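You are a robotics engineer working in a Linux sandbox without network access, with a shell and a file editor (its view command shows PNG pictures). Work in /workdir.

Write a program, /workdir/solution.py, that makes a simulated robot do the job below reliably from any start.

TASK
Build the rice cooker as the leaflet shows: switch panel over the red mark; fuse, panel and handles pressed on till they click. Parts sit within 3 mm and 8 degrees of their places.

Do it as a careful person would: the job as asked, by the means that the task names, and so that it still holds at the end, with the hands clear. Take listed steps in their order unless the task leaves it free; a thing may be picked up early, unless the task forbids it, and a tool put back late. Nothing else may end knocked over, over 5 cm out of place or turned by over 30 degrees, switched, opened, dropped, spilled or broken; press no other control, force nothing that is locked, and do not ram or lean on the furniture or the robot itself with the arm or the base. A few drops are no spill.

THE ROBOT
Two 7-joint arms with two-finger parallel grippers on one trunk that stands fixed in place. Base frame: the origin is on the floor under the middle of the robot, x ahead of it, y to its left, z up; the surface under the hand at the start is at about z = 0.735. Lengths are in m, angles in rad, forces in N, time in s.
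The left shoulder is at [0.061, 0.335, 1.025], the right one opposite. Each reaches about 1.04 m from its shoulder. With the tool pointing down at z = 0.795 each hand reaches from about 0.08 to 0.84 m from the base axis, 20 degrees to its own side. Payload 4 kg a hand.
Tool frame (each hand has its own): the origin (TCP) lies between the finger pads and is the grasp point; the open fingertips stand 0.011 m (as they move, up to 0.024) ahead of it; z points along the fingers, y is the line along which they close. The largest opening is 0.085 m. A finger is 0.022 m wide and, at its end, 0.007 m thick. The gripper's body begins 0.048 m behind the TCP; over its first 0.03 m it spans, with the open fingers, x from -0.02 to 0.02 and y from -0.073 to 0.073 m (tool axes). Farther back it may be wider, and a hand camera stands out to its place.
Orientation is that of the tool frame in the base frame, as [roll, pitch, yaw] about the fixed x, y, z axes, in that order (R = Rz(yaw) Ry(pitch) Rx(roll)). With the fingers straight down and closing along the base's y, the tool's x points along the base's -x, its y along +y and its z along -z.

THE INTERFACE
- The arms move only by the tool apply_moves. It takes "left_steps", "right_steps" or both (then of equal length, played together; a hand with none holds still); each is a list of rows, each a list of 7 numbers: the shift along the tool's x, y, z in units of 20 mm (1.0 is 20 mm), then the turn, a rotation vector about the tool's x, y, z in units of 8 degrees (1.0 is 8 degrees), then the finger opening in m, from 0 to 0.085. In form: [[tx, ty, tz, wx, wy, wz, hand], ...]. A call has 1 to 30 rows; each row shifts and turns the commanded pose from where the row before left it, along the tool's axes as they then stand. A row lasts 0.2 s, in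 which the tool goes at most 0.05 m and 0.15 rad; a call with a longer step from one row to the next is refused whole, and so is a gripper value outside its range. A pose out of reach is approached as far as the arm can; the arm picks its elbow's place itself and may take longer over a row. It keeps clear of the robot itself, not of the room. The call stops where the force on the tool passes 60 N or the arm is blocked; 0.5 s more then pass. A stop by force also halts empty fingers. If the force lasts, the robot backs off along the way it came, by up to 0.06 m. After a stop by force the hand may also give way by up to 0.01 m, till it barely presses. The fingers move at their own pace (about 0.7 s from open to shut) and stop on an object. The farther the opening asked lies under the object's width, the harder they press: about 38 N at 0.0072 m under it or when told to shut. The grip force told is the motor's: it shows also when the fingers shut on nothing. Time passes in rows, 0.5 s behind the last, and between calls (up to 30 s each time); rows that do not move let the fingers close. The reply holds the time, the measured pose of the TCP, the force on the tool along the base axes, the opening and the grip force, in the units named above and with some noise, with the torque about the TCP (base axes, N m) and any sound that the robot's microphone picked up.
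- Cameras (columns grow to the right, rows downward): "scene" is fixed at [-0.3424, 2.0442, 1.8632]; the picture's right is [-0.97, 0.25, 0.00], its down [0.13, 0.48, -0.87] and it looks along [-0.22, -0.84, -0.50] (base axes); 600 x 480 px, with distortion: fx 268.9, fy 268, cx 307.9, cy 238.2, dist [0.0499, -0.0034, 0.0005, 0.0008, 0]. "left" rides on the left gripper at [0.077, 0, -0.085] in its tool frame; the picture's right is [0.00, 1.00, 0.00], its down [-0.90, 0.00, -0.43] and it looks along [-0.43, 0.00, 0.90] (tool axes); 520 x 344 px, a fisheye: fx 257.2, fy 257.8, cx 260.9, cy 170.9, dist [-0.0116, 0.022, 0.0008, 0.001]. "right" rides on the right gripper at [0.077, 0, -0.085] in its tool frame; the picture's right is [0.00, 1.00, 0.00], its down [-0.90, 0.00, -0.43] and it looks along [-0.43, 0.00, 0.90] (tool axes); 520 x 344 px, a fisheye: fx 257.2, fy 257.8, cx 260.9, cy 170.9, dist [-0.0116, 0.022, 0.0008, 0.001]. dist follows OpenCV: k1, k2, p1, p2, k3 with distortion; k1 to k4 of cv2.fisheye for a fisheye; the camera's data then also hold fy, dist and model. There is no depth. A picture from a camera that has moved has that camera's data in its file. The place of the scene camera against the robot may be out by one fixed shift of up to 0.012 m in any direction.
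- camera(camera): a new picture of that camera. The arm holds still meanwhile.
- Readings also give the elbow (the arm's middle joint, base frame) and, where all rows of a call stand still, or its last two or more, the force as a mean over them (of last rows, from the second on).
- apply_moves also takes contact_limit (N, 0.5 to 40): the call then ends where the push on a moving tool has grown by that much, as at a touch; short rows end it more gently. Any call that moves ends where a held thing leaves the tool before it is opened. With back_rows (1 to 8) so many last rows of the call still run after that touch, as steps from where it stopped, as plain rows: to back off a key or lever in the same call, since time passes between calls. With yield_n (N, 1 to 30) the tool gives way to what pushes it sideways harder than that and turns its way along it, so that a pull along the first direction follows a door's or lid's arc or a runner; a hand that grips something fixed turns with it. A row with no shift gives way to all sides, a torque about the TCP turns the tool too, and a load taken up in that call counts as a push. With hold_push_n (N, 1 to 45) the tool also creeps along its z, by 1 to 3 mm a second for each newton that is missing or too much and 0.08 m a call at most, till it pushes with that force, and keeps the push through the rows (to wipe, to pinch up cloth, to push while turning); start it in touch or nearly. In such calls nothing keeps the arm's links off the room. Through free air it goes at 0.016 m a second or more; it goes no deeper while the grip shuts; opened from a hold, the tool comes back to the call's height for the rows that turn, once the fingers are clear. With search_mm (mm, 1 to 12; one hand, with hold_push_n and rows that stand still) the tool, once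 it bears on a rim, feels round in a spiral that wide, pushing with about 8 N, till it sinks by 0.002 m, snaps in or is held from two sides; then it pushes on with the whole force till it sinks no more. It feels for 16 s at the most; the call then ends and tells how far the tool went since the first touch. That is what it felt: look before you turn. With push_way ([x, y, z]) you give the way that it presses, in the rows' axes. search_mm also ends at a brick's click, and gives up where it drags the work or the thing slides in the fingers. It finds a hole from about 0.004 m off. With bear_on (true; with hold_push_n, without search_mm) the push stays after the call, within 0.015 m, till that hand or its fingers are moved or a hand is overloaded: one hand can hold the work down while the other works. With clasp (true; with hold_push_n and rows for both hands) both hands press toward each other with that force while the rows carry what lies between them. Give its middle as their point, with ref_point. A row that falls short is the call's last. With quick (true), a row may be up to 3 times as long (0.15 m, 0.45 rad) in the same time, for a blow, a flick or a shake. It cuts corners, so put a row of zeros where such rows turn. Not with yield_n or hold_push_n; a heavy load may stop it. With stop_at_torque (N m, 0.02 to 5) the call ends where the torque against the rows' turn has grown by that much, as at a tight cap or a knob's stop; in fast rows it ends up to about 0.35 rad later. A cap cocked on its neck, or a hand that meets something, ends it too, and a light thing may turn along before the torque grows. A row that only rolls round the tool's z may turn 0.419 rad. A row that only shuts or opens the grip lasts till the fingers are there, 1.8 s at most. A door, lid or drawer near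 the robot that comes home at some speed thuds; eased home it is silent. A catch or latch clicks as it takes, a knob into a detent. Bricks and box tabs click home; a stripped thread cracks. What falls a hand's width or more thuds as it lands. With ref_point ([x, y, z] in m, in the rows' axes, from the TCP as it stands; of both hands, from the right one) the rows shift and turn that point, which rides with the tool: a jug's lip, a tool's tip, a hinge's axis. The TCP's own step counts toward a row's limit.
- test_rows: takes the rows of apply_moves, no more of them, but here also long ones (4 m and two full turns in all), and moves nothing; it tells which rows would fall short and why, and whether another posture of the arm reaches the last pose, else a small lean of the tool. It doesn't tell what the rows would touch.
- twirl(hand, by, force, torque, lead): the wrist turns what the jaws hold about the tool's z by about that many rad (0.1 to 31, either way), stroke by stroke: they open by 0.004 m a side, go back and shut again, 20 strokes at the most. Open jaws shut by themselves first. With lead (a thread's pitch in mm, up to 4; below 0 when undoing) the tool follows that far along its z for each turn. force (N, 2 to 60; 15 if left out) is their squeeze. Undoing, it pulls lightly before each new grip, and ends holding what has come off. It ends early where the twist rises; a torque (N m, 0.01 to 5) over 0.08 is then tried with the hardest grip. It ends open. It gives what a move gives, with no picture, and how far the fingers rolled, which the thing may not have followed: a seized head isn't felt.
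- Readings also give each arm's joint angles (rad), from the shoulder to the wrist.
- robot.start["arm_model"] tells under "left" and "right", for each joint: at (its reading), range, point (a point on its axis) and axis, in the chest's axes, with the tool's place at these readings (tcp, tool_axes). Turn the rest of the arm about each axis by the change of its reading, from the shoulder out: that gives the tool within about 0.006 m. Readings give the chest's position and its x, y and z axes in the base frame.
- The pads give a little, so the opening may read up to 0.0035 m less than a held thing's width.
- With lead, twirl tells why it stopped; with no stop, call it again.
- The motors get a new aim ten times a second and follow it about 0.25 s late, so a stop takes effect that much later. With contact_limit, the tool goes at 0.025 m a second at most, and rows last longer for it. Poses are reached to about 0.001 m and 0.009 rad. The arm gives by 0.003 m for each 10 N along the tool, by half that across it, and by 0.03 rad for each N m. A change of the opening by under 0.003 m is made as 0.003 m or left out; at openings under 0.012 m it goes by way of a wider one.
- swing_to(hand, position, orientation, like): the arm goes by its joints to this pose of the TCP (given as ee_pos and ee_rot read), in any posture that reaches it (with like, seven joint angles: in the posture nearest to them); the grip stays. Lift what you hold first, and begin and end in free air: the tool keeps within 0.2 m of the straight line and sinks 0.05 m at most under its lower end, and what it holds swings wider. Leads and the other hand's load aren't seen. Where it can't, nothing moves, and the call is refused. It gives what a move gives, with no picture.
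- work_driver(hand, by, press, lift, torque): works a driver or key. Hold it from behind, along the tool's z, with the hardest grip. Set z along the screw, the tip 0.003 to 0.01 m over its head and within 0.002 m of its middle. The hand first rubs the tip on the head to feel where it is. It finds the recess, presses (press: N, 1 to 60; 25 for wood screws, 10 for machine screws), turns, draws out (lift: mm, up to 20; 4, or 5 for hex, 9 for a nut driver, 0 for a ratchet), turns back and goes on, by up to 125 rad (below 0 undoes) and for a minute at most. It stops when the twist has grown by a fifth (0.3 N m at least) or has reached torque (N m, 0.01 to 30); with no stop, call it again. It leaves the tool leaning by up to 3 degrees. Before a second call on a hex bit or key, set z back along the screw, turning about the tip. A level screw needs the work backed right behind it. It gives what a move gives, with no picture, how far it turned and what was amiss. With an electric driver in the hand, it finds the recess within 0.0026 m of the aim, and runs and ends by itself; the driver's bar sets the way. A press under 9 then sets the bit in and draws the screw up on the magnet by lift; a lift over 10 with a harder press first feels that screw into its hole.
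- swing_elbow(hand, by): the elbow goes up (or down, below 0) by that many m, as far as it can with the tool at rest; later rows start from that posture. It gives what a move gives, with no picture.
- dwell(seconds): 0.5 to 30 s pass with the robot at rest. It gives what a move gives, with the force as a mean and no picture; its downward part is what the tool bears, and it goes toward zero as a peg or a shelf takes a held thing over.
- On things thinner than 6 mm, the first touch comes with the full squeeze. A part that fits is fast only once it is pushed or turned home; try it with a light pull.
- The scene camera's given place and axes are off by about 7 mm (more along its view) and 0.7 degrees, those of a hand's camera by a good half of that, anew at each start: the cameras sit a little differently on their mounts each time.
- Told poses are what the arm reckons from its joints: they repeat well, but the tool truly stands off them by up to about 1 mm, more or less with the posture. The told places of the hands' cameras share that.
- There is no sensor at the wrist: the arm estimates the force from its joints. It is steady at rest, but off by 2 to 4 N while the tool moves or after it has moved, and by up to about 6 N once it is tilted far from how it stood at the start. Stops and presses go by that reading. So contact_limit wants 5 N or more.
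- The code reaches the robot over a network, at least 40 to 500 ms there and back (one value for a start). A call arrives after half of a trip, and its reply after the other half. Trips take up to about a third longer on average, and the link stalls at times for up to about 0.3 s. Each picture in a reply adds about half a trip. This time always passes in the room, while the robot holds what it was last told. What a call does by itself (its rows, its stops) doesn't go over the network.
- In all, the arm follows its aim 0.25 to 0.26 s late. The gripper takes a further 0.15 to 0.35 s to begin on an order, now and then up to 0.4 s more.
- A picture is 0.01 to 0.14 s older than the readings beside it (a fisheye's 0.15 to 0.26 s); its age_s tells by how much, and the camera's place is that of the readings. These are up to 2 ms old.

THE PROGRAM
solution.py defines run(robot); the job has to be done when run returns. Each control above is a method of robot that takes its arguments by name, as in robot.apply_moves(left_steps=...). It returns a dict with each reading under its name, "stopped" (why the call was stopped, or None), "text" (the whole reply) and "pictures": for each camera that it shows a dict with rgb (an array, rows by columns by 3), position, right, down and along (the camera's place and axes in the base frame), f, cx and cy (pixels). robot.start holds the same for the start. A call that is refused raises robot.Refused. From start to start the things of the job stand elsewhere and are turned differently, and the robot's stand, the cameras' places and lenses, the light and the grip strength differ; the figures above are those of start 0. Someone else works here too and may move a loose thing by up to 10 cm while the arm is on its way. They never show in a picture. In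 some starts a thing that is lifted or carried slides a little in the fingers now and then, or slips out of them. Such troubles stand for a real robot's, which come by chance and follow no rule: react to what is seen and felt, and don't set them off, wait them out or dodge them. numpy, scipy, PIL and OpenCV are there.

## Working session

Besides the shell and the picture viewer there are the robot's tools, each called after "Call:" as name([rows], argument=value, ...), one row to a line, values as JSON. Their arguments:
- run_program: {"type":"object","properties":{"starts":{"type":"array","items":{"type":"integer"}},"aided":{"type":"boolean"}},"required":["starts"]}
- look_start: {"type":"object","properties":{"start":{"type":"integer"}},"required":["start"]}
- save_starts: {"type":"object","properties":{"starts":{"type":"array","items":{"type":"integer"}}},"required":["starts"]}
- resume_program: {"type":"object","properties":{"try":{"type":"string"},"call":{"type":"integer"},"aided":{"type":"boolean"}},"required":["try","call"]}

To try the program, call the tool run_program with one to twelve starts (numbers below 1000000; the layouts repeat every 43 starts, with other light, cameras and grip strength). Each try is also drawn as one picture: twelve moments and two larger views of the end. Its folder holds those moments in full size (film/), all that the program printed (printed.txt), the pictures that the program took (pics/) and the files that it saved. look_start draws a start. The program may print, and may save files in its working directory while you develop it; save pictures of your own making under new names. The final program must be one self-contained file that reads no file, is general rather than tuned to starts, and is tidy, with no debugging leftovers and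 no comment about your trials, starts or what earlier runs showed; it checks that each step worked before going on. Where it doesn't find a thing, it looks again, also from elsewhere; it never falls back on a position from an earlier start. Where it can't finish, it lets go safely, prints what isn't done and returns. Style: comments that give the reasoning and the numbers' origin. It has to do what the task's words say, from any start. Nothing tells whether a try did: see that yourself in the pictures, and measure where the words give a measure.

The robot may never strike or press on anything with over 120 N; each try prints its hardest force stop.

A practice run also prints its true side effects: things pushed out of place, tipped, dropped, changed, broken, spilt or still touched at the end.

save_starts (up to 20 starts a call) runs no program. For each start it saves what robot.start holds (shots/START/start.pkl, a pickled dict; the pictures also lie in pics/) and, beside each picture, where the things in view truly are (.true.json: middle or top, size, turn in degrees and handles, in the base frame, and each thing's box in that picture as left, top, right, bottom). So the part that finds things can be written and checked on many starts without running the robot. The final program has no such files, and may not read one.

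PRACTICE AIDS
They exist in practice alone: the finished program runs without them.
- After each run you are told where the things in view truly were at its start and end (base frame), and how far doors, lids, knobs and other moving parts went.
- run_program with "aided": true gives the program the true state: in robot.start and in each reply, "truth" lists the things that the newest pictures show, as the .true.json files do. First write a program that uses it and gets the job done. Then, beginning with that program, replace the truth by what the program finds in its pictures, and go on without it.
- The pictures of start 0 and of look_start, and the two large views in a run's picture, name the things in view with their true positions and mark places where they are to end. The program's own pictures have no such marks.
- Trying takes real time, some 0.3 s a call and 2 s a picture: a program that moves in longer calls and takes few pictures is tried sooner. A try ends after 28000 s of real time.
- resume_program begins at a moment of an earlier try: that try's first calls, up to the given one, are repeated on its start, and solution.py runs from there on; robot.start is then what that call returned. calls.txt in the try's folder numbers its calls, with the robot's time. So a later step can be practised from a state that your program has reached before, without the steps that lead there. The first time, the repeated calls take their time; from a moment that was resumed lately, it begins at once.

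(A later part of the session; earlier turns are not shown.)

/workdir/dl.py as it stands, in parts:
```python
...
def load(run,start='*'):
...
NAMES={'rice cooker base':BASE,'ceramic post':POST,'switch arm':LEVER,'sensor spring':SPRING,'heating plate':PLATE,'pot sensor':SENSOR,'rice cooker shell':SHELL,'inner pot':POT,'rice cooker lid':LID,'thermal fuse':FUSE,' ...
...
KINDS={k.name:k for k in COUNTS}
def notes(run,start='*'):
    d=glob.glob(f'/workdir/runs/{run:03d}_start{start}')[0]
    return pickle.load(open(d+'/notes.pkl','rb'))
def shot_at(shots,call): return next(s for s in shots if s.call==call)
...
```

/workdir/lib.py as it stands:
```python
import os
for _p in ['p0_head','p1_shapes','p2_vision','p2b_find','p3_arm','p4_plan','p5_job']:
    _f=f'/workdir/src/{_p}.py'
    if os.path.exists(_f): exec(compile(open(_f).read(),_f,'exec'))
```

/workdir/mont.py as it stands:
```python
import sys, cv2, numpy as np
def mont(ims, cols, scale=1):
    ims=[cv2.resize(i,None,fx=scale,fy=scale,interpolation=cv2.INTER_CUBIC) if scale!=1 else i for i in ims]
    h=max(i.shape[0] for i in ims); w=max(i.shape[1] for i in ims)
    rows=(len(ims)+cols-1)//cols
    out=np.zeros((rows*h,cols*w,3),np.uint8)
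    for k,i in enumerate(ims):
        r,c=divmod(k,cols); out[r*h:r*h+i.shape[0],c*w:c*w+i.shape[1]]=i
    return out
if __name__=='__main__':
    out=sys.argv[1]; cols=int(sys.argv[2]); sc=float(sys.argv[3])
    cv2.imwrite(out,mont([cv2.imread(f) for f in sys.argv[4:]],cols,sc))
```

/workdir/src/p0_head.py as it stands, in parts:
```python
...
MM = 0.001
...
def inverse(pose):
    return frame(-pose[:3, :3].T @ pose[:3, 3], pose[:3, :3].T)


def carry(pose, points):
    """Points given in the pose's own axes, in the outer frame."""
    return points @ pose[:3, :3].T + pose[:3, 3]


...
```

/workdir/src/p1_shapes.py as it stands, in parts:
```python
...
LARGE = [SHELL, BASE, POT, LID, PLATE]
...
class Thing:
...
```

Call:
run_program(starts=[0,1], aided=true)

```text
start 0: the program ran to its end; ended at 1065 s after 580 calls; force stops 0; side effects: none; picture: runs/016_start0/film.png
truly, at the start (base frame, m): rice cooker base middle [0.624, -0.098, 0.748], turned -98.0 degrees; ceramic post middle [0.381, 0.036, 0.746], turned 8.0 degrees; ceramic post middle [0.437, 0.021, 0.746], turned 138.0 degrees; ceramic post middle [0.517, -0.238, 0.746], turned 51.0 degrees; switch arm middle [0.391, -0.163, 0.739], turned -162.0 degrees; sensor spring middle [0.651, -0.224, 0.741], turned 68.0 degrees; heating plate middle [0.386, 0.161, 0.745], turned -135.0 degrees; pot sensor middle [0.754, -0.191, 0.743], turned -153.0 degrees; rice cooker shell middle [0.608, 0.115, 0.785], turned -89.0 degrees; inner pot middle [0.715, -0.36, 0.78], turned -90.0 degrees; rice cooker lid middle [0.464, -0.358, 0.756], turned -97.0 degrees; thermal fuse middle [0.753, -0.069, 0.741], turned 67.0 degrees; switch panel middle [0.482, -0.07, 0.743], turned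 -115.0 degrees; side handle middle [0.373, -0.073, 0.744], turned -145.0 degrees; side handle middle [0.595, -0.263, 0.744], turned -42.0 degrees; steel thumb nut middle [0.535, 0.313, 0.741], turned -90.0 degrees
truly, at the end (base frame, m): rice cooker base middle [0.625, -0.097, 0.748], turned -98.0 degrees; rice cooker shell middle [0.617, -0.095, 0.801], turned -100.0 degrees; inner pot middle [0.625, -0.096, 0.818], turned -85.0 degrees; rice cooker lid middle [0.625, -0.096, 0.877], turned -89.0 degrees; switch panel middle [0.536, -0.081, 0.787], turned -100.0 degrees; side handle middle [0.642, -0.003, 0.83], turned -99.0 degrees; side handle middle [0.61, -0.19, 0.83], turned -100.0 degrees; rice cooker leaflet middle [0.896, -0.105, 0.868], turned -90.0 degrees
SPY)
    ~~~~^^^^^
  File "solution.py", line 1681, in run
    job.build(STEPS)
    ~~~~~~~~~^^^^^^^
  File "solution.py", line 1675, in build
    raise Trouble("gave up")
<run_path>.Trouble: gave up

end 580 1064.0

start 1: the program ran to its end; ended at 527 s after 287 calls; force stops 0; side effects: none; picture: runs/016_start1/film.png
truly, at the start (base frame, m): rice cooker base middle [0.595, -0.164, 0.748], turned 1.0 degrees; ceramic post middle [0.392, -0.033, 0.746], turned 78.0 degrees; ceramic post middle [0.69, -0.047, 0.746], turned 53.0 degrees; ceramic post middle [0.366, -0.095, 0.746], turned 35.0 degrees; switch arm middle [0.547, 0.071, 0.739], turned -54.0 degrees; sensor spring middle [0.592, -0.04, 0.741], turned 89.0 degrees; heating plate middle [0.407, 0.203, 0.745], turned -178.0 degrees; pot sensor middle [0.446, -0.092, 0.743], turned 178.0 degrees; rice cooker shell middle [0.701, 0.13, 0.785], turned -90.0 degrees; inner pot middle [0.707, -0.378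, 0.78], turned -94.0 degrees; rice cooker lid middle [0.524, -0.355, 0.756], turned -94.0 degrees; switch panel middle [0.738, -0.236, 0.743], turned -87.0 degrees; side handle middle [0.464, -0.222, 0.744], turned 87.0 degrees; side handle middle [0.506, 0.007, 0.744], turned 104.0 degrees; steel thumb nut middle [0.535, 0.313, 0.741], turned -90.0 degrees; steel thumb nut middle [0.48, 0.313, 0.741], turned -90.0 degrees
truly, at the end (base frame, m): rice cooker base middle [0.592, -0.156, 0.748], turned 3.0 degrees; ceramic post middle [0.629, -0.175, 0.754], turned 80.0 degrees; ceramic post middle [0.59, -0.114, 0.754], turned 67.0 degrees; ceramic post middle [0.557, -0.179, 0.754], turned 37.0 degrees; switch arm middle [0.547, 0.071, 0.739], turned -54.0 degrees; sensor spring middle [0.592, -0.04, 0.741], turned 89.0 degrees; heating plate middle [0.407, 0.203, 0.745], turned -178.0 degrees; pot sensor middle [0.446, -0.092, 0.743], turned 178.0 degrees; rice cooker shell middle [0.701, 0.13, 0.785], turned -90.0 degrees; inner pot middle [0.707, -0.378, 0.78], turned -94.0 degrees; rice cooker lid middle [0.524, -0.355, 0.756], turned -94.0 degrees; thermal fuse middle [0.629, -0.132, 0.751], turned -178.0 degrees; switch panel middle [0.738, -0.236, 0.743], turned -87.0 degrees; side handle middle [0.464, -0.222, 0.744], turned 87.0 degrees; side handle middle [0.506, 0.007, 0.744], turned 104.0 degrees
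SPY)
    ~~~~^^^^^
  File "solution.py", line 1681, in run
    job.build(STEPS)
    ~~~~~~~~~^^^^^^^
  File "solution.py", line 1675, in build
    raise Trouble("gave up")
<run_path>.Trouble: gave up

end 287 526.6
```

```bash
cd /workdir; grep -v "^   still" runs/016_start0/dev.txt | sed -n '22,175p' | cut -c1-150
```

```text
  [82] load post 0.77/47 d[-0.5  0.8 -0. ] r[-0.  0.  0.] | t-e [ 2.2 -0.2 -0.6] tilt 0
  [87] load post 0.85/47 d[-0. -0. -0.] r[-0.1 -0.1  0. ] | t-e [ 2.5 -0.2 -0.5] tilt 0
  [87] host base 0.82/170 d[-0.4  0.5  0. ] r[0.  0.  0.5] | t-e [-1.1 -1.7  0. ] tilt 0
  lower 0.2 False
  [93] host base 0.83/161 d[-0.1 -0.3  0. ] r[0.  0.  0.2] | t-e [-1.  -1.5  0. ] tilt 0
  [93] seat post 0.89/63 d[-0.2 -0.5  0. ] r[0. 0. 0.] | t-e [ 0.1 -0.9 -0. ] tilt 0
  check  (3)
  [102] loose fuse 0.83/65 d[ 0.7 -0.4  0. ] r[ 0.  -0.  -0.7] | t-e [-1.3 -0.8  0. ] tilt 90
    mark [1. 0. 0.] [0. 0. 1.] 2.9 0.06
    mark [0. 1. 0.] [0. 0. 1.] 2.9 0.06
  faces 0.93 z agree 1.0 y agree 1.0
[102] t=191 thermal fuse down right w26 [754. -68. 741.] h155 l14 -> [413.  33. 741.] h155 l14
  check  (3)
  [111] loose fuse 0.87/71 d[-1.8  0.3  0. ] r[-0.  -0.   2.2] | t-e [ 0.5 -1.   0. ] tilt 90
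  [116] load fuse 0.76/55 d[-0.2  0.5  0. ] r[-0.  -0.2  0.2] | t-e [ 1.5 -0.5 -1. ] tilt 90
  [121] load fuse 0.67/55 d[0. 0. 0.] r[-0.  -0.7  0. ] | t-e [ 1.2 -0.3 -1.2] tilt 90
  lower -0.5 False
  [126] loose fuse 0.82/71 d[-0.4  0.6  0. ] r[-0.   0.   0.2] | t-e [ 1.4 -1.6  0. ] tilt 90
[126] t=231 thermal fuse down right w26 [420.  31. 741.] h156 l40 -> [420.  30. 735.] h150 l50
  check  (3)
  [134] loose fuse 0.94/71 d[-0.1 -0.3  0. ] r[ 0.  -0.  -0.9] | t-e [ 1.5 -1.4  0. ] tilt 90
  [139] load fuse 0.72/69 d[-1.1  0.4  0. ] r[-0.  -0.3  0.1] | t-e [ 1.7  0.1 -1.3] tilt 90
  [142] load fuse 0.95/55 d[-0.3  0.2  0. ] r[0.  0.4 0. ] | t-e [ 3.2  0.3 -1.8] tilt 0
  lower -1.6 False
  [147] loose fuse 0.72/71 d[0.3 0.5 0. ] r[ 0.   0.  -0.6] | t-e [ 0.7 -1.5  0. ] tilt 0
[148] t=266 thermal fuse SEAT right w12 [420.  30. 743.] h-121 l0 -> [ 641. -137.  743.] h-98 l0
  check  (4)
  [155] loose fuse 0.93/74 d[ 1.  -1.3  0. ] r[0. 0. 1.] | t-e [-0.3 -0.2  0. ] tilt 0
  [160] load fuse 0.84/45 d[-0.7  0.3  0. ] r[ 0.1  1.5 -0.4] | t-e [ 1.4 -1.3 -1.2] tilt 0
  [165] load fuse 0.87/52 d[ 0.6 -0.1  0. ] r[ 0.1 -1.2 -0.4] | t-e [ 0.6 -0.8 -0.4] tilt 2
  [165] host base 0.89/216 d[ 0.9 -1.5  0. ] r[ 0.   0.  -0.3] | t-e [-1.9  0.   0. ] tilt 0
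  lower 1.5 True
    [170] apply_moves  {'heard': 'snap'}
  push 38 True
  [173] host base 0.91/239 d[0.3 0.5 0. ] r[0.  0.  0.2] | t-e [-1.2  0.5  0. ] tilt 0
  [173] seat fuse 0.97/58 d[ 0.  -0.2  0. ] r[ 0.   0.  -0.2] | t-e [-0.7  0.5 -0. ] tilt 0
[174] t=311 switch arm SEAT left w9 [ 400. -189.  739.] h-73 l0 -> [626. -98. 743.] h-8 l0
  check  (4)
  [183] loose arm 0.84/87 d[ 0.1 -0.5  0. ] r[0.  0.  0.1] | t-e [-1.  0.  0.] tilt 0
  [188] load arm 0.80/35 d[0.7 0.1 0. ] r[ 0.  -0.2 -0.2] | t-e [-0.4 -1.1 -1.2] tilt 1
  [194] load arm 0.49/35 d[ 0.1 -0.  -0. ] r[-0.   0.5 -0. ] | t-e [ 0.6 -0.9 -0.6] tilt 1
  [194] host base 0.79/109 d[-0.6  1.   0. ] r[0. 0. 0.] | t-e [-0.7 -0.4  0. ] tilt 0
  lower 0.1 False
  [200] host base 0.72/126 d[0.1 0.1 0. ] r[0. 0. 0.] | t-e [-0.8 -0.6  0. ] tilt 0
  [200] seat arm 0.55/76 d[ 0.9 -0.1  0. ] r[ 0.   0.  -0.3] | t-e [-1.  -0.5 -0. ] tilt 0
[201] t=365 sensor spring SEAT right w16 [ 652. -223.  741.] h90 l0 -> [626. -96. 751.] h97 l0
the lid is not where it was: looking again
  found switch panel 0.83 [482. -69. 743.] [0. 1. 0.]
[224] t=409 sensor spring SEAT right w16 [ 652. -224.  741.] h90 l0 -> [626. -96. 751.] h97 l0
  check  (5)
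  [232] loose spring 0.65/49 d[-0.3  2.2  0. ] r[0. 0. 0.] | t-e [-0.4 -2.   0. ] tilt 0
  [237] load spring 0.67/46 d[-0.8 -0.5  0. ] r[-0.  -0.2  0. ] | t-e [ 1.9  0.1 -1.2] tilt 0
  [242] load spring 0.61/46 d[-0.2  0.   0. ] r[-0.  -0.2  0. ] | t-e [ 2.5  0.4 -0.5] tilt 0
  [242] host base 0.76/214 d[-0.6  0.4  0. ] r[0.  0.  0.5] | t-e [-0.2 -1.   0. ] tilt 0
  lower 0.1 False
  [248] host base 0.85/238 d[-0.  -0.3  0. ] r[ 0.   0.  -0.2] | t-e [-0.2 -0.7  0. ] tilt 0
  [248] seat spring 0.49/49 d[-0.  -1.2  0. ] r[0. 0. 0.] | t-e [ 0.9 -0.5  0. ] tilt 0
[248] t=452 heating plate SEAT right w52 [386. 162. 744.] h105 l0 -> [625. -96. 755.] h142 l0
  check  (1)
  [255] loose plate 0.75/171 d[-0.9  0.3  0. ] r[0.  0.  0.2] | t-e [ 0.9 -1.7  0.5] tilt 0
  [260] load plate 0.76/121 d[-1.   0.7 -0.9] r[ 0.4  0.1 -0.2] | t-e [ 1.7 -0.7  0.4] tilt 0
  [265] load plate 0.74/123 d[ 0.1 -0.1 -0. ] r[-0.1 -0.   0. ] | t-e [ 0.6 -0.   0.5] tilt 1
  [265] host base 0.83/120 d[ 0.2 -0.2  0. ] r[ 0.  0. -0.] | t-e [-0.4 -0.5  0. ] tilt 0
  lower 1.6 True
  [270] host base 0.78/181 d[-0.3 -0.1  0. ] r[ 0.   0.  -0.4] | t-e [-0.1 -0.3  0. ] tilt 0
  [270] seat plate 0.60/173 d[0.2 0.2 0. ] r[0. 0. 1.] | t-e [ 0.7 -0.5 -0.2] tilt 0
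[270] t=489 pot sensor SEAT right w25 [ 755. -190.  743.] h150 l7 -> [625. -97. 768.] h143 l7
  check  (2)
  [278] loose sensor 0.87/84 d[-1.2  0.5  0. ] r[0. 0. 0.] | t-e [ 0.7 -1.1  0. ] tilt 0
  [283] load sensor 0.67/84 d[-0.9  0.5  0. ] r[0.  0.9 0. ] | t-e [ 1.3  0.5 -0.7] tilt 0
  [288] load sensor 0.69/84 d[ 0.2 -0.1  0. ] r[-0.   1.1 -0. ] | t-e [ 1.5  0.5 -0.9] tilt 1
  [288] host plate 0.73/130 d[ 0.2 -0.2  0. ] r[0.  0.  0.2] | t-e [ 0.5 -0.3 -0.2] tilt 0
  lower -0.6 False
  [293] host plate 0.85/155 d[0.  0.4 0. ] r[ 0.   0.  -0.6] | t-e [ 0.5 -0.8 -0.2] tilt 0
  [293] seat sensor 0.86/70 d[ 0.3 -0.4  0. ] r[0. 0. 0.] | t-e [ 0.1 -0.4  0. ] tilt 0
  check  (3)
  [301] loose panel 0.84/99 d[ 1.1 -0.9  0. ] r[-0.  -0.  -0.5] | t-e [-1.6  0.3  0. ] tilt 90
    mark [0. 0. 0.] [-0. -0. -1.] 8.8 0.02
    mark [1. 0. 0.] [-0. -1. -0.] 8.6 0.01
    mark [0. 0. 1.] [-0. -1. -0.] 6.1 0.01
    mark [0. 0. 1.] [-0. -0. -1.] 8.8 0.02
  faces 2.0 z agree 1.0 y agree 1.0
[301] t=535 shell SEAT left w5 [618. 117. 785.] h-89 l0 -> [625. -96. 751.] h-99 l0
  check  (1)
  [308] loose shell 0.87/355 d[ 0.4 -0.3  0. ] r[ 0.   0.  -0.1] | t-e [-0.6 -1.2  0. ] tilt 0
  [313] load shell 0.76/305 d[-0.4 -0.5  0.3] r[ 0.6 -0.  -0.4] | t-e [-0.6 -1.2  0.3] tilt 1
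  [318] load shell 0.81/306 d[ 0.  -0.2  0.1] r[0.1 0.1 0. ] | t-e [-1.  -0.5 -0.5] tilt 0
  [318] host base 0.70/90 d[ 1.5 -1.   0. ] r[0. 0. 0.] | t-e [-1.9  0.4 -0. ] tilt 0
  lower 0.1 False
  [325] host base 0.65/98 d[-0.7  0.7  0. ] r[0. 0. 0.] | t-e [-1.2 -0.3 -0. ] tilt 0
  [325] seat shell 0.89/298 d[0.  0.2 0. ] r[ 0.   0.  -0.2] | t-e [-0.8 -1.   0. ] tilt 0
[325] t=580 side handle SEAT right w46 [ 596. -262.  743.] h138 l7 -> [ 612. -190.  821.] h81 l7
  check  (2)
  [333] loose handle 0.87/87 d[-0.6  0.5  0. ] r[0.  0.  0.1] | t-e [-0.2 -1.3  0.5] tilt 0
  [338] load handle 0.87/86 d[-1.1  0.3 -0. ] r[-0.   2.1  0. ] | t-e [ 1.7  0.6 -1.4] tilt 0
  [343] load handle 0.87/70 d[ 0.   0.4 -0. ] r[ 0.   0.3 -0. ] | t-e [ 2.6 -0.6 -1.5] tilt 2
  [343] host shell 0.84/129 d[-0.7  0.5  0. ] r[0.  0.  0.1] | t-e [-0.1 -1.4  0. ] tilt 0
  lower 1.4 True
    [347] apply_moves  {'heard': 'snap'}
  push 38 True
  [350] host shell 0.88/77 d[ 0.1 -0.9  0. ] r[0.  0.  0.7] | t-e [-0.2 -1.4  0. ] tilt 0
  [350] seat handle 0.72/87 d[-0.9  0.4  0. ] r[ 0.   0.  -0.7] | t-e [-0.3 -1.4  0.2] tilt 0
[350] t=624 side handle SEAT left w46 [373. -72. 743.] h-144 l0 -> [639.  -3. 821.] h-98 l0
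  check  (3)
  [359] loose handle 0.92/88 d[-0.3 -0.2  0. ] r[ 0.   0.  -0.3] | t-e [ 0.  -0.7  0.5] tilt 0
  [364] load handle 0.84/86 d[-1.3  0.1 -0. ] r[-0.   0.7  0.3] | t-e [ 0.3 -0.3 -0.4] tilt 0
  [369] load handle 0.85/86 d[-0.1 -0.   0. ] r[ 0.  -0.3  0.1] | t-e [-0.3 -0.8 -1.5] tilt 1
  [369] host shell 0.92/77 d[-0.  -0.9  0. ] r[ 0.   0.  -0.7] | t-e [-0.2 -0.6  0. ] tilt 0
  lower 1.0 True
    [373] apply_moves  {'heard': 'snap'}
  push 38 True
  [376] host shell 0.89/57 d[0.3 2.  0. ] r[ 0.   0.  -0.5] | t-e [ 0.5 -0.7  0. ] tilt 0
  [376] seat handle 0.99/87 d[-0.2 -0.4  0. ] r[ 0.  0. -0.] | t-e [-0.2 -0.5  0.2] tilt 0
[376] t=671 switch panel down right w46 [484. -70. 743.] h155 l50 -> [380. -10. 735.] h120 l40
  check  (2)
  [385] loose panel 0.60/98 d[-1.7  1.1  0. ] r[ 0.   0.  -0.6] | t-e [ 0.1 -0.8  0. ] tilt 90
  [390] load panel 0.80/89 d[-0.4  0.   0.1] r[ 0.2  0.3 -0.2] | t-e [ 1.2  0.  -0.6] tilt 90
  [394] load panel 0.91/97 d[-0.3 -0.1 -0. ] r[-0.1 -0.7  0. ] | t-e [ 1.1 -0.4 -0.2] tilt 0
  lower 1.2 True
  [399] loose panel 1.00/98 d[-0.7 -0.5  0. ] r[ 0.   0.  -0.4] | t-e [-0.3 -0.5  0. ] tilt 0
[400] t=716 switch panel SEAT right w46 [379. -11. 763.] h120 l7 -> [535. -81. 759.] h171 l7
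  check  (1)
  [407] loose panel 0.95/96 d[-0.5  0.8  0. ] r[0.  0.  0.8] | t-e [ 0.2 -1.2  0. ] tilt 0
  [412] load panel 0.81/88 d[-0.3  0.2  0.1] r[ 0.1 -0.1  0.1] | t-e [ 1.9  0.2 -0.7] tilt 0
  [417] load panel 0.73/44 d[0.7 0.3 0. ] r[-0.   0.7  0.2] | t-e [ 0.1 -0.1 -0.8] tilt 0
  [417] host shell 1.00/96 d[-0.4 -0.4  0. ] r[ 0.  0. -0.] | t-e [ 0.8 -0.3  0. ] tilt 0
  lower 1.5 True
    [422] apply_moves  {'heard': 'snap'}
  push 38 True
  [425] host shell 0.99/96 d[ 0.4 -0.   0. ] r[ 0.  0. -0.] | t-e [ 0.5 -0.3  0. ] tilt 0
  [425] seat panel 1.00/4 d[ 1.2 -0.2  0. ] r[0.  0.  0.2] | t-e [-0.6  0.5  0. ] tilt 0
[425] t=759 inner pot SEAT right w8 [ 715. -360.  780.] h-150 l20 -> [626. -96. 782.] h-144 l20
  check  (1)
  [432] loose pot 0.81/241 d[0.4 0.1 0. ] r[0. 0. 0.] | t-e [-0.6 -0.6  0.3] tilt 0
  [437] load pot 0.75/187 d[ 0.1  0.1 -0.4] r[-0.4  0.2  0. ] | t-e [-0.9 -0.1  0. ] tilt 0
  [442] load pot 0.65/186 d[ 0.4 -0.7 -0.8] r[0.3 0.2 0. ] | t-e [-0.2  1.1  0.9] tilt 1
  [442] host shell 0.86/125 d[ 0. -0.  0.] r[0. 0. 0.] | t-e [ 0.5 -0.2  0. ] tilt 0
  lower -1.4 False
  [449] host shell 0.69/112 d[-0.  0.  0.] r[0. 0. 0.] | t-e [ 0.5 -0.2  0. ] tilt 0
  [449] seat pot 0.81/204 d[-0.8  1.1  0. ] r[0. 0. 0.] | t-e [-0.1 -0.8 -0.7] tilt 0
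[449] t=808 lid SEAT right w30 [ 403. -322.  756.] h-135 l7 -> [625. -95. 855.] h-129 l7
  check  (1)
  [455] loose lid 0.74/132 d[-0.3 -1.2  0. ] r[0. 0. 0.] | t-e [-1.1  0.2  0. ] tilt 0
  [460] load lid 0.86/111 d[-0.5  0.5 -0.2] r[-0.2  0.5  0. ] | t-e [ 0.2 -0.5 -0.4] tilt 0
  [465] load lid 0.77/111 d[-0.1 -0.1  0.1] r[-0.1  0.1  0. ] | t-e [ 0.7 -0.2 -0.3] tilt 1
  [465] host pot 1.00/20 d[ 0.3 -0.9  0. ] r[0. 0. 0.] | t-e [-0.4  0.1 -0.7] tilt 0
  lower 1.4 True
  [470] host pot 0.00/0 d[0. 0. 0.] r[0. 0. 0.] | t-e [-0.4  0.1 -0.7] tilt 0
the inner pot is not where it was: looking again
the lid is not in sight: looking again
the lid is not in sight: looking again
the lid is not in sight: looking again
the lid is not in sight: looking again
the lid is not in sight: looking again
```

View /workdir/runs/016_start0/film.png

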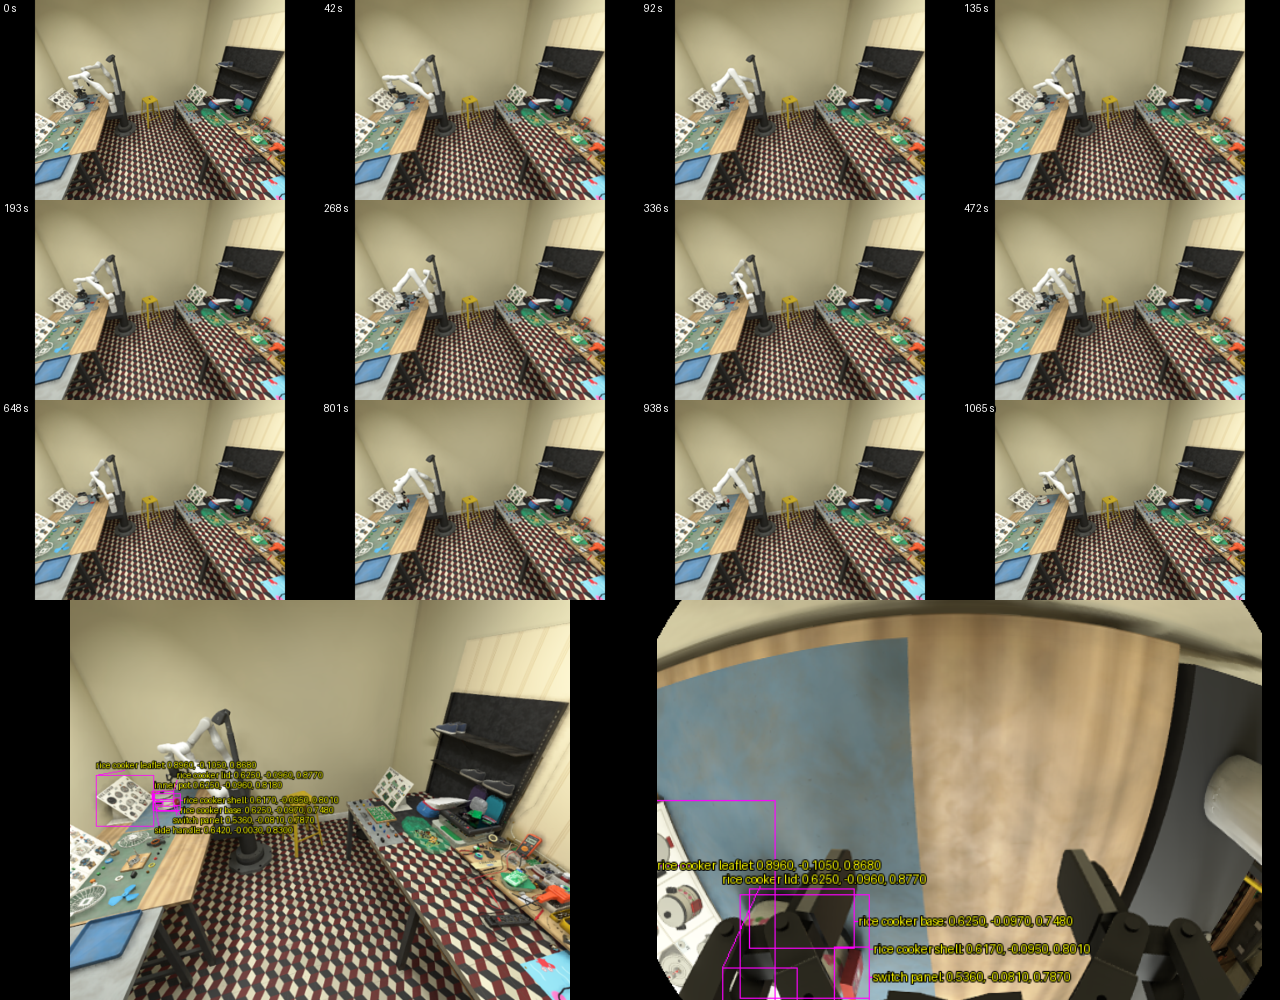

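```bash
cd /workdir && grep -v "^   still" runs/016_start1/dev.txt | grep -v "loose post\|load post" | sed -n '1,80p' | cut -c1-150; grep "^   still" runs/016_start1/dev.txt | head -12;  grep "^   still" runs/016_start0/dev.txt | head -12
```

```text
[22] t=45 ceramic post SEAT right w15 [690. -45. 746.] h90 l0 -> [ 594. -120.  743.] h91 l0
  check spring 0.54/50 (4)
the ceramic post is not where it was: looking again
  found ceramic post 0.83 [607.   6. 746.] [0. 0. 1.]
[47] t=102 ceramic post SEAT right w15 [607.   6. 746.] h90 l0 -> [ 593. -120.  743.] h91 l0
  check  (4)
  [64] host base 0.67/245 d[0.2 0.4 0. ] r[ 0.  0. -0.] | t-e [ 0.8 -2.7  0. ] tilt 0
  lower 0.0 False
  [70] host base 0.95/257 d[-0.  -0.2  0. ] r[ 0.   0.  -0.1] | t-e [ 0.8 -2.5  0. ] tilt 0
  [70] seat post 0.76/63 d[ 0.2 -0.5  0. ] r[0. 0. 0.] | t-e [ 0.3 -1.   0. ] tilt 0
[70] t=143 ceramic post SEAT right w15 [364. -94. 746.] h90 l7 -> [ 558. -183.  743.] h91 l7
  check  (4)
  [87] host base 0.75/146 d[0.6 0.3 0. ] r[0.  0.  0.2] | t-e [ 0.2 -2.8  0. ] tilt 0
  lower -0.4 False
  [93] host base 0.79/151 d[-0.5 -0.5  0. ] r[ 0.   0.  -0.1] | t-e [ 0.7 -2.2  0. ] tilt 0
  [93] seat post 0.84/63 d[-0.1 -0.7  0. ] r[0. 0. 0.] | t-e [ 0.8 -0.9  0. ] tilt 0
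[93] t=176 ceramic post SEAT right w15 [391. -31. 746.] h105 l0 -> [ 631. -182.  743.] h106 l0
  check  (4)
  [110] host base 0.66/131 d[-0.9 -0.1  0. ] r[0.  0.  0.9] | t-e [ 1.6 -2.1  0. ] tilt 0
  lower -0.2 False
  [116] host base 0.81/139 d[ 0.4 -0.3  0. ] r[ 0.   0.  -0.3] | t-e [ 1.2 -1.8  0. ] tilt 0
  [116] seat post 0.94/64 d[ 0.2 -0.5  0. ] r[0. 0. 0.] | t-e [ 1.  -1.2  0. ] tilt 0
  check  (5)
  [124] loose fuse 0.89/82 d[-0.1 -1.6  0. ] r[-0.  -0.  -0.9] | t-e [0.8 0.2 0. ] tilt 90
    mark [1. 0. 0.] [0. 0. 1.] 3.1 0.31
    mark [0. 1. 0.] [0. 0. 1.] 3.1 0.31
  faces 1.1 z agree 1.0 y agree 1.0
[124] t=220 thermal fuse down right w26 [ 742. -124.  741.] h127 l55 -> [395.  -5. 735.] h120 l35
  check pot 0.56/266 (3)
  [131] loose fuse 0.76/71 d[-0.3  1.8  0. ] r[ 0.  -0.   0.4] | t-e [ 1.2 -1.6  0. ] tilt 90
  [136] load fuse 0.80/59 d[0.1 0.1 0. ] r[ 0.   0.2 -0.1] | t-e [ 1.3 -0.4  1.3] tilt 90
  [141] load fuse 0.72/57 d[0.5 0.1 0. ] r[0.  0.2 0.1] | t-e [ 0.7 -1.   0.8] tilt 0
  lower 1.6 False
  [147] loose fuse 0.71/73 d[-0.6  2.2  0. ] r[ 0.   0.  -2.5] | t-e [ 1.6 -2.2  0. ] tilt 0
[148] t=258 thermal fuse SEAT right w12 [394.  -3. 743.] h-153 l0 -> [ 631. -139.  743.] h-178 l0
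  check  (4)
  [155] loose fuse 0.92/74 d[ 0.4 -2.1  0. ] r[0.  0.  2.1] | t-e [ 1.2 -0.1  0. ] tilt 0
  [160] load fuse 0.65/43 d[-0.7  0.2  0. ] r[-0.1  0.   0.1] | t-e [ 2.   0.4 -1.5] tilt 0
  [165] load fuse 0.98/42 d[-0.2 -0.   0. ] r[-0.   1.1  0.1] | t-e [ 3.   0.4 -0.9] tilt 0
  [165] host base 0.82/130 d[-0.6 -0.8  0. ] r[ 0.   0.  -0.3] | t-e [ 1.8 -1.   0. ] tilt 0
  lower 4.5 True
    [168] apply_moves  {'the right tool went since the first touch': [-0.004, 0.0081, -0.0001]}
  lower 0.8 False
    [173] apply_moves  {'heard': 'snap'}
  push 38 True
  [176] host base 0.18/140 d[-1.2  0.9  0. ] r[0.  0.  0.3] | t-e [-0.   6.1  0. ] tilt 0
the base is not where it was: looking again
the thermal fuse is not in sight: looking again
the thermal fuse is not in sight: looking again
the thermal fuse is not in sight: looking again
the thermal fuse is not in sight: looking again
the thermal fuse is not in sight: looking again
Traceback (most recent call last):
  File "solution.py", line 1829, in run
    _run(SPY)
    ~~~~^^^^^
  File "solution.py", line 1681, in run
    job.build(STEPS)
    ~~~~~~~~~^^^^^^^
  File "solution.py", line 1675, in build
    raise Trouble("gave up")
<run_path>.Trouble: gave up

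   still shell [   0.8 1122. ]
   still base [   0.87 1562.  ]
   still inner pot [  0.73 586.  ]
   still lid [  0.91 654.  ]
   still heating plate [  0.76 749.  ]
   still switch panel [  0.95 460.  ]
   still thermal fuse [  0.81 407.  ]
   still switch arm [  0.85 426.  ]
   still side handle [  0.9 526. ]
   still side handle [  0.9 481. ]
   still pot sensor [  0.88 423.  ]
   still sensor spring [  0.64 250.  ]
   still shell [   0.86 1427.  ]
   still inner pot [  0.76 638.  ]
   still lid [  0.06 536.  ]
   still heating plate [  0.82 744.  ]
   still switch panel [  0.83 560.  ]
   still side handle [  0.9 527. ]
   still side handle [  0.84 527.  ]
   still pot sensor [  0.8 392. ]
   still sensor spring [  0.56 240.  ]
```

```bash
cd /workdir && cat > t8.py <<'E'
from dl import *
import sys
def true_of(s,th):
    k=th.kind;c=carry(th.pose,(k.low+k.high)/2)
    same=[t for t in s.truth if NAMES.get(t['name']) is k]
    if not same: return None
    t=min(same,key=lambda t:np.linalg.norm(t['centre']-c)); return (np.array(t['centre'])-c)/MM
rows=[]
for a in sys.argv[1:]:
    run,st=map(int,a.split(':'))
    L,shots=load(run,st);N=notes(run,st)
    for i,n in enumerate(N[:-3]):
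        if n[1]=='loose' and N[i+1][1]=='load' and N[i+2][1]=='load':
            k=KINDS[n[2]];s0,s1,s2=[shot_at(shots,N[i+j][0]) for j in range(3)]
            R=s1.tool[:3,:3]
            e0=true_of(s0,Thing(k,n[3]));e1=true_of(s1,Thing(k,N[i+1][4]))
            hold=inverse(s1.tool)@N[i+1][4]
            e2=true_of(s2,Thing(k,s2.tool@hold))
            if e0 is None or e1 is None or e2 is None: continue
            d=(carry(N[i+1][3],k.middle)-carry(N[i+1][4],k.middle))@R/MM
            lean=np.degrees(np.arccos(-R[2,2]))
            print(f"{k.name:14s} {s1.side:5s} l{lean:2.0f} hover",np.round(e0@R,1),'grasp shift',np.round((e1-e0)@R,1),'carry shift',np.round(e2@s2.tool[:3,:3]-e1@R,1),'fit',np.round(d,1))
            if lean<20 and k not in LARGE: rows.append(np.r_[e0@R,(e1-e0)@R,e2@s2.tool[:3,:3]-e1@R,d])
print(np.round(np.mean(rows,0),2));print(np.round(np.std(rows,0),2))
E
python t8.py 16:0 16:1
```

```text
ceramic post   right l 0 hover [1.7 0.8 0. ] grasp shift [-1.  -0.1 -0.8] carry shift [ 0.8 -0.2  0.7] fit [-0.5  0.6 -0. ]
ceramic post   left  lnan hover [-0.6  0.1  0. ] grasp shift [-1.2 -0.1 -0.8] carry shift [-0.2  0.1 -0.2] fit [-1.3  0.2 -0. ]
ceramic post   right lnan hover [ 1.4 -0.2 -0. ] grasp shift [ 0.3  0.8 -0.6] carry shift [ 0.3 -0.1  0. ] fit [-0.5  0.8 -0. ]
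thermal fuse   right l14 hover [0.8 0.8 0.2] grasp shift [ 0.4 -0.8 -1.2] carry shift [-0.3  0.2 -0.1] fit [-0.2  0.5  0. ]
thermal fuse   right l40 hover [ 1.5  0.6 -1.2] grasp shift [-0.8 -0.1  0. ] carry shift [ 1.2  0.4 -0.5] fit [-1.1  0.4  0. ]
thermal fuse   right l 0 hover [-0.3 -0.1  0. ] grasp shift [ 1.  -0.8 -1.2] carry shift [-0.2  0.4  0.9] fit [-0.7  0.3  0. ]
switch arm     left  lnan hover [ 0.3 -0.9  0. ] grasp shift [ 0.1 -0.1 -1.1] carry shift [1.  0.2 0.3] fit [0.7 0.1 0. ]
sensor spring  right l 0 hover [ 2.   0.4 -0. ] grasp shift [-0.9 -0.8 -1.2] carry shift [0.4 0.4 0.7] fit [-0.8 -0.5  0. ]
heating plate  right lnan hover [ 1.9 -0.5 -0.5] grasp shift [-1.2  0.4 -0. ] carry shift [-1.   0.6  0.1] fit [-1.   0.7 -0.9]
pot sensor     right l 7 hover [1.1 0.6 0.1] grasp shift [-0.8  0.4 -0.8] carry shift [ 0.4 -0.1 -0.2] fit [-0.9  0.5  0. ]
shell          left  l 0 hover [-1.2 -0.6  0. ] grasp shift [ 0.1 -1.   0.5] carry shift [-0.4  0.5 -0.7] fit [-0.4 -0.5  0.3]
side handle    right l 7 hover [ 0.7  1.1 -0.6] grasp shift [-0.1 -0.2 -0.8] carry shift [ 1.  -0.8 -0.1] fit [-1.1  0.3 -0. ]
side handle    left  lnan hover [-0.4  0.6 -0.5] grasp shift [-0.6 -0.8  0. ] carry shift [-0.7 -0.5 -1.1] fit [-1.3  0.1 -0. ]
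switch panel   right l50 hover [0.3 0.7 0.3] grasp shift [ 0.5 -0.7 -0.8] carry shift [-0.4 -0.5  0.4] fit [-0.4  0.   0.1]
switch panel   right l 7 hover [1.1 0.4 0.1] grasp shift [ 0.4 -0.  -0.7] carry shift [-1.1  0.  -0.1] fit [-0.3  0.2  0.1]
inner pot      right l20 hover [-0.8  0.3 -0.2] grasp shift [-0.1 -0.3 -0.2] carry shift [1.1 0.5 0.1] fit [ 0.1  0.1 -0.4]
lid            right l 7 hover [-0.6 -0.9  0.1] grasp shift [ 0.3  0.9 -0.7] carry shift [0.3 0.3 0.2] fit [-0.5  0.5 -0.2]
ceramic post   right lnan hover [ 1.9 -0.2  0. ] grasp shift [ 0.3  0.2 -0.4] carry shift [-0.5 -0.  -0.7] fit [-0.5  0.2 -0. ]
ceramic post   right l 7 hover [ 1.6 -0.8  0.2] grasp shift [-0.4  1.  -1.8] carry shift [ 1.1 -0.2  0.7] fit [-1.3  0.2 -0. ]
ceramic post   right lnan hover [ 1.7 -0.3 -0. ] grasp shift [-0.2 -0.3 -0.4] carry shift [ 0.3  0.2 -0.9] fit [-0.7  0.5 -0. ]
thermal fuse   right l55 hover [1.2 0.1 1.7] grasp shift [ 0.2 -0.4 -0.3] carry shift [-0.1 -0.5 -0.5] fit [0.1 0.1 0. ]
thermal fuse   right lnan hover [ 1.   0.7 -0. ] grasp shift [ 0.3 -0.  -1.5] carry shift [ 0.8 -0.   0.6] fit [-0.7  0.2  0. ]
[ 1.08  0.4   0.01 -0.16 -0.16 -1.07  0.27 -0.03  0.3  -0.74  0.26  0.01]
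[0.66 0.56 0.24 0.67 0.6  0.34 0.69 0.37 0.46 0.36 0.3  0.03]/workdir/t8.py:21: RuntimeWarning: invalid value encountered in arccos
  lean=np.degrees(np.arccos(-R[2,2]))
```

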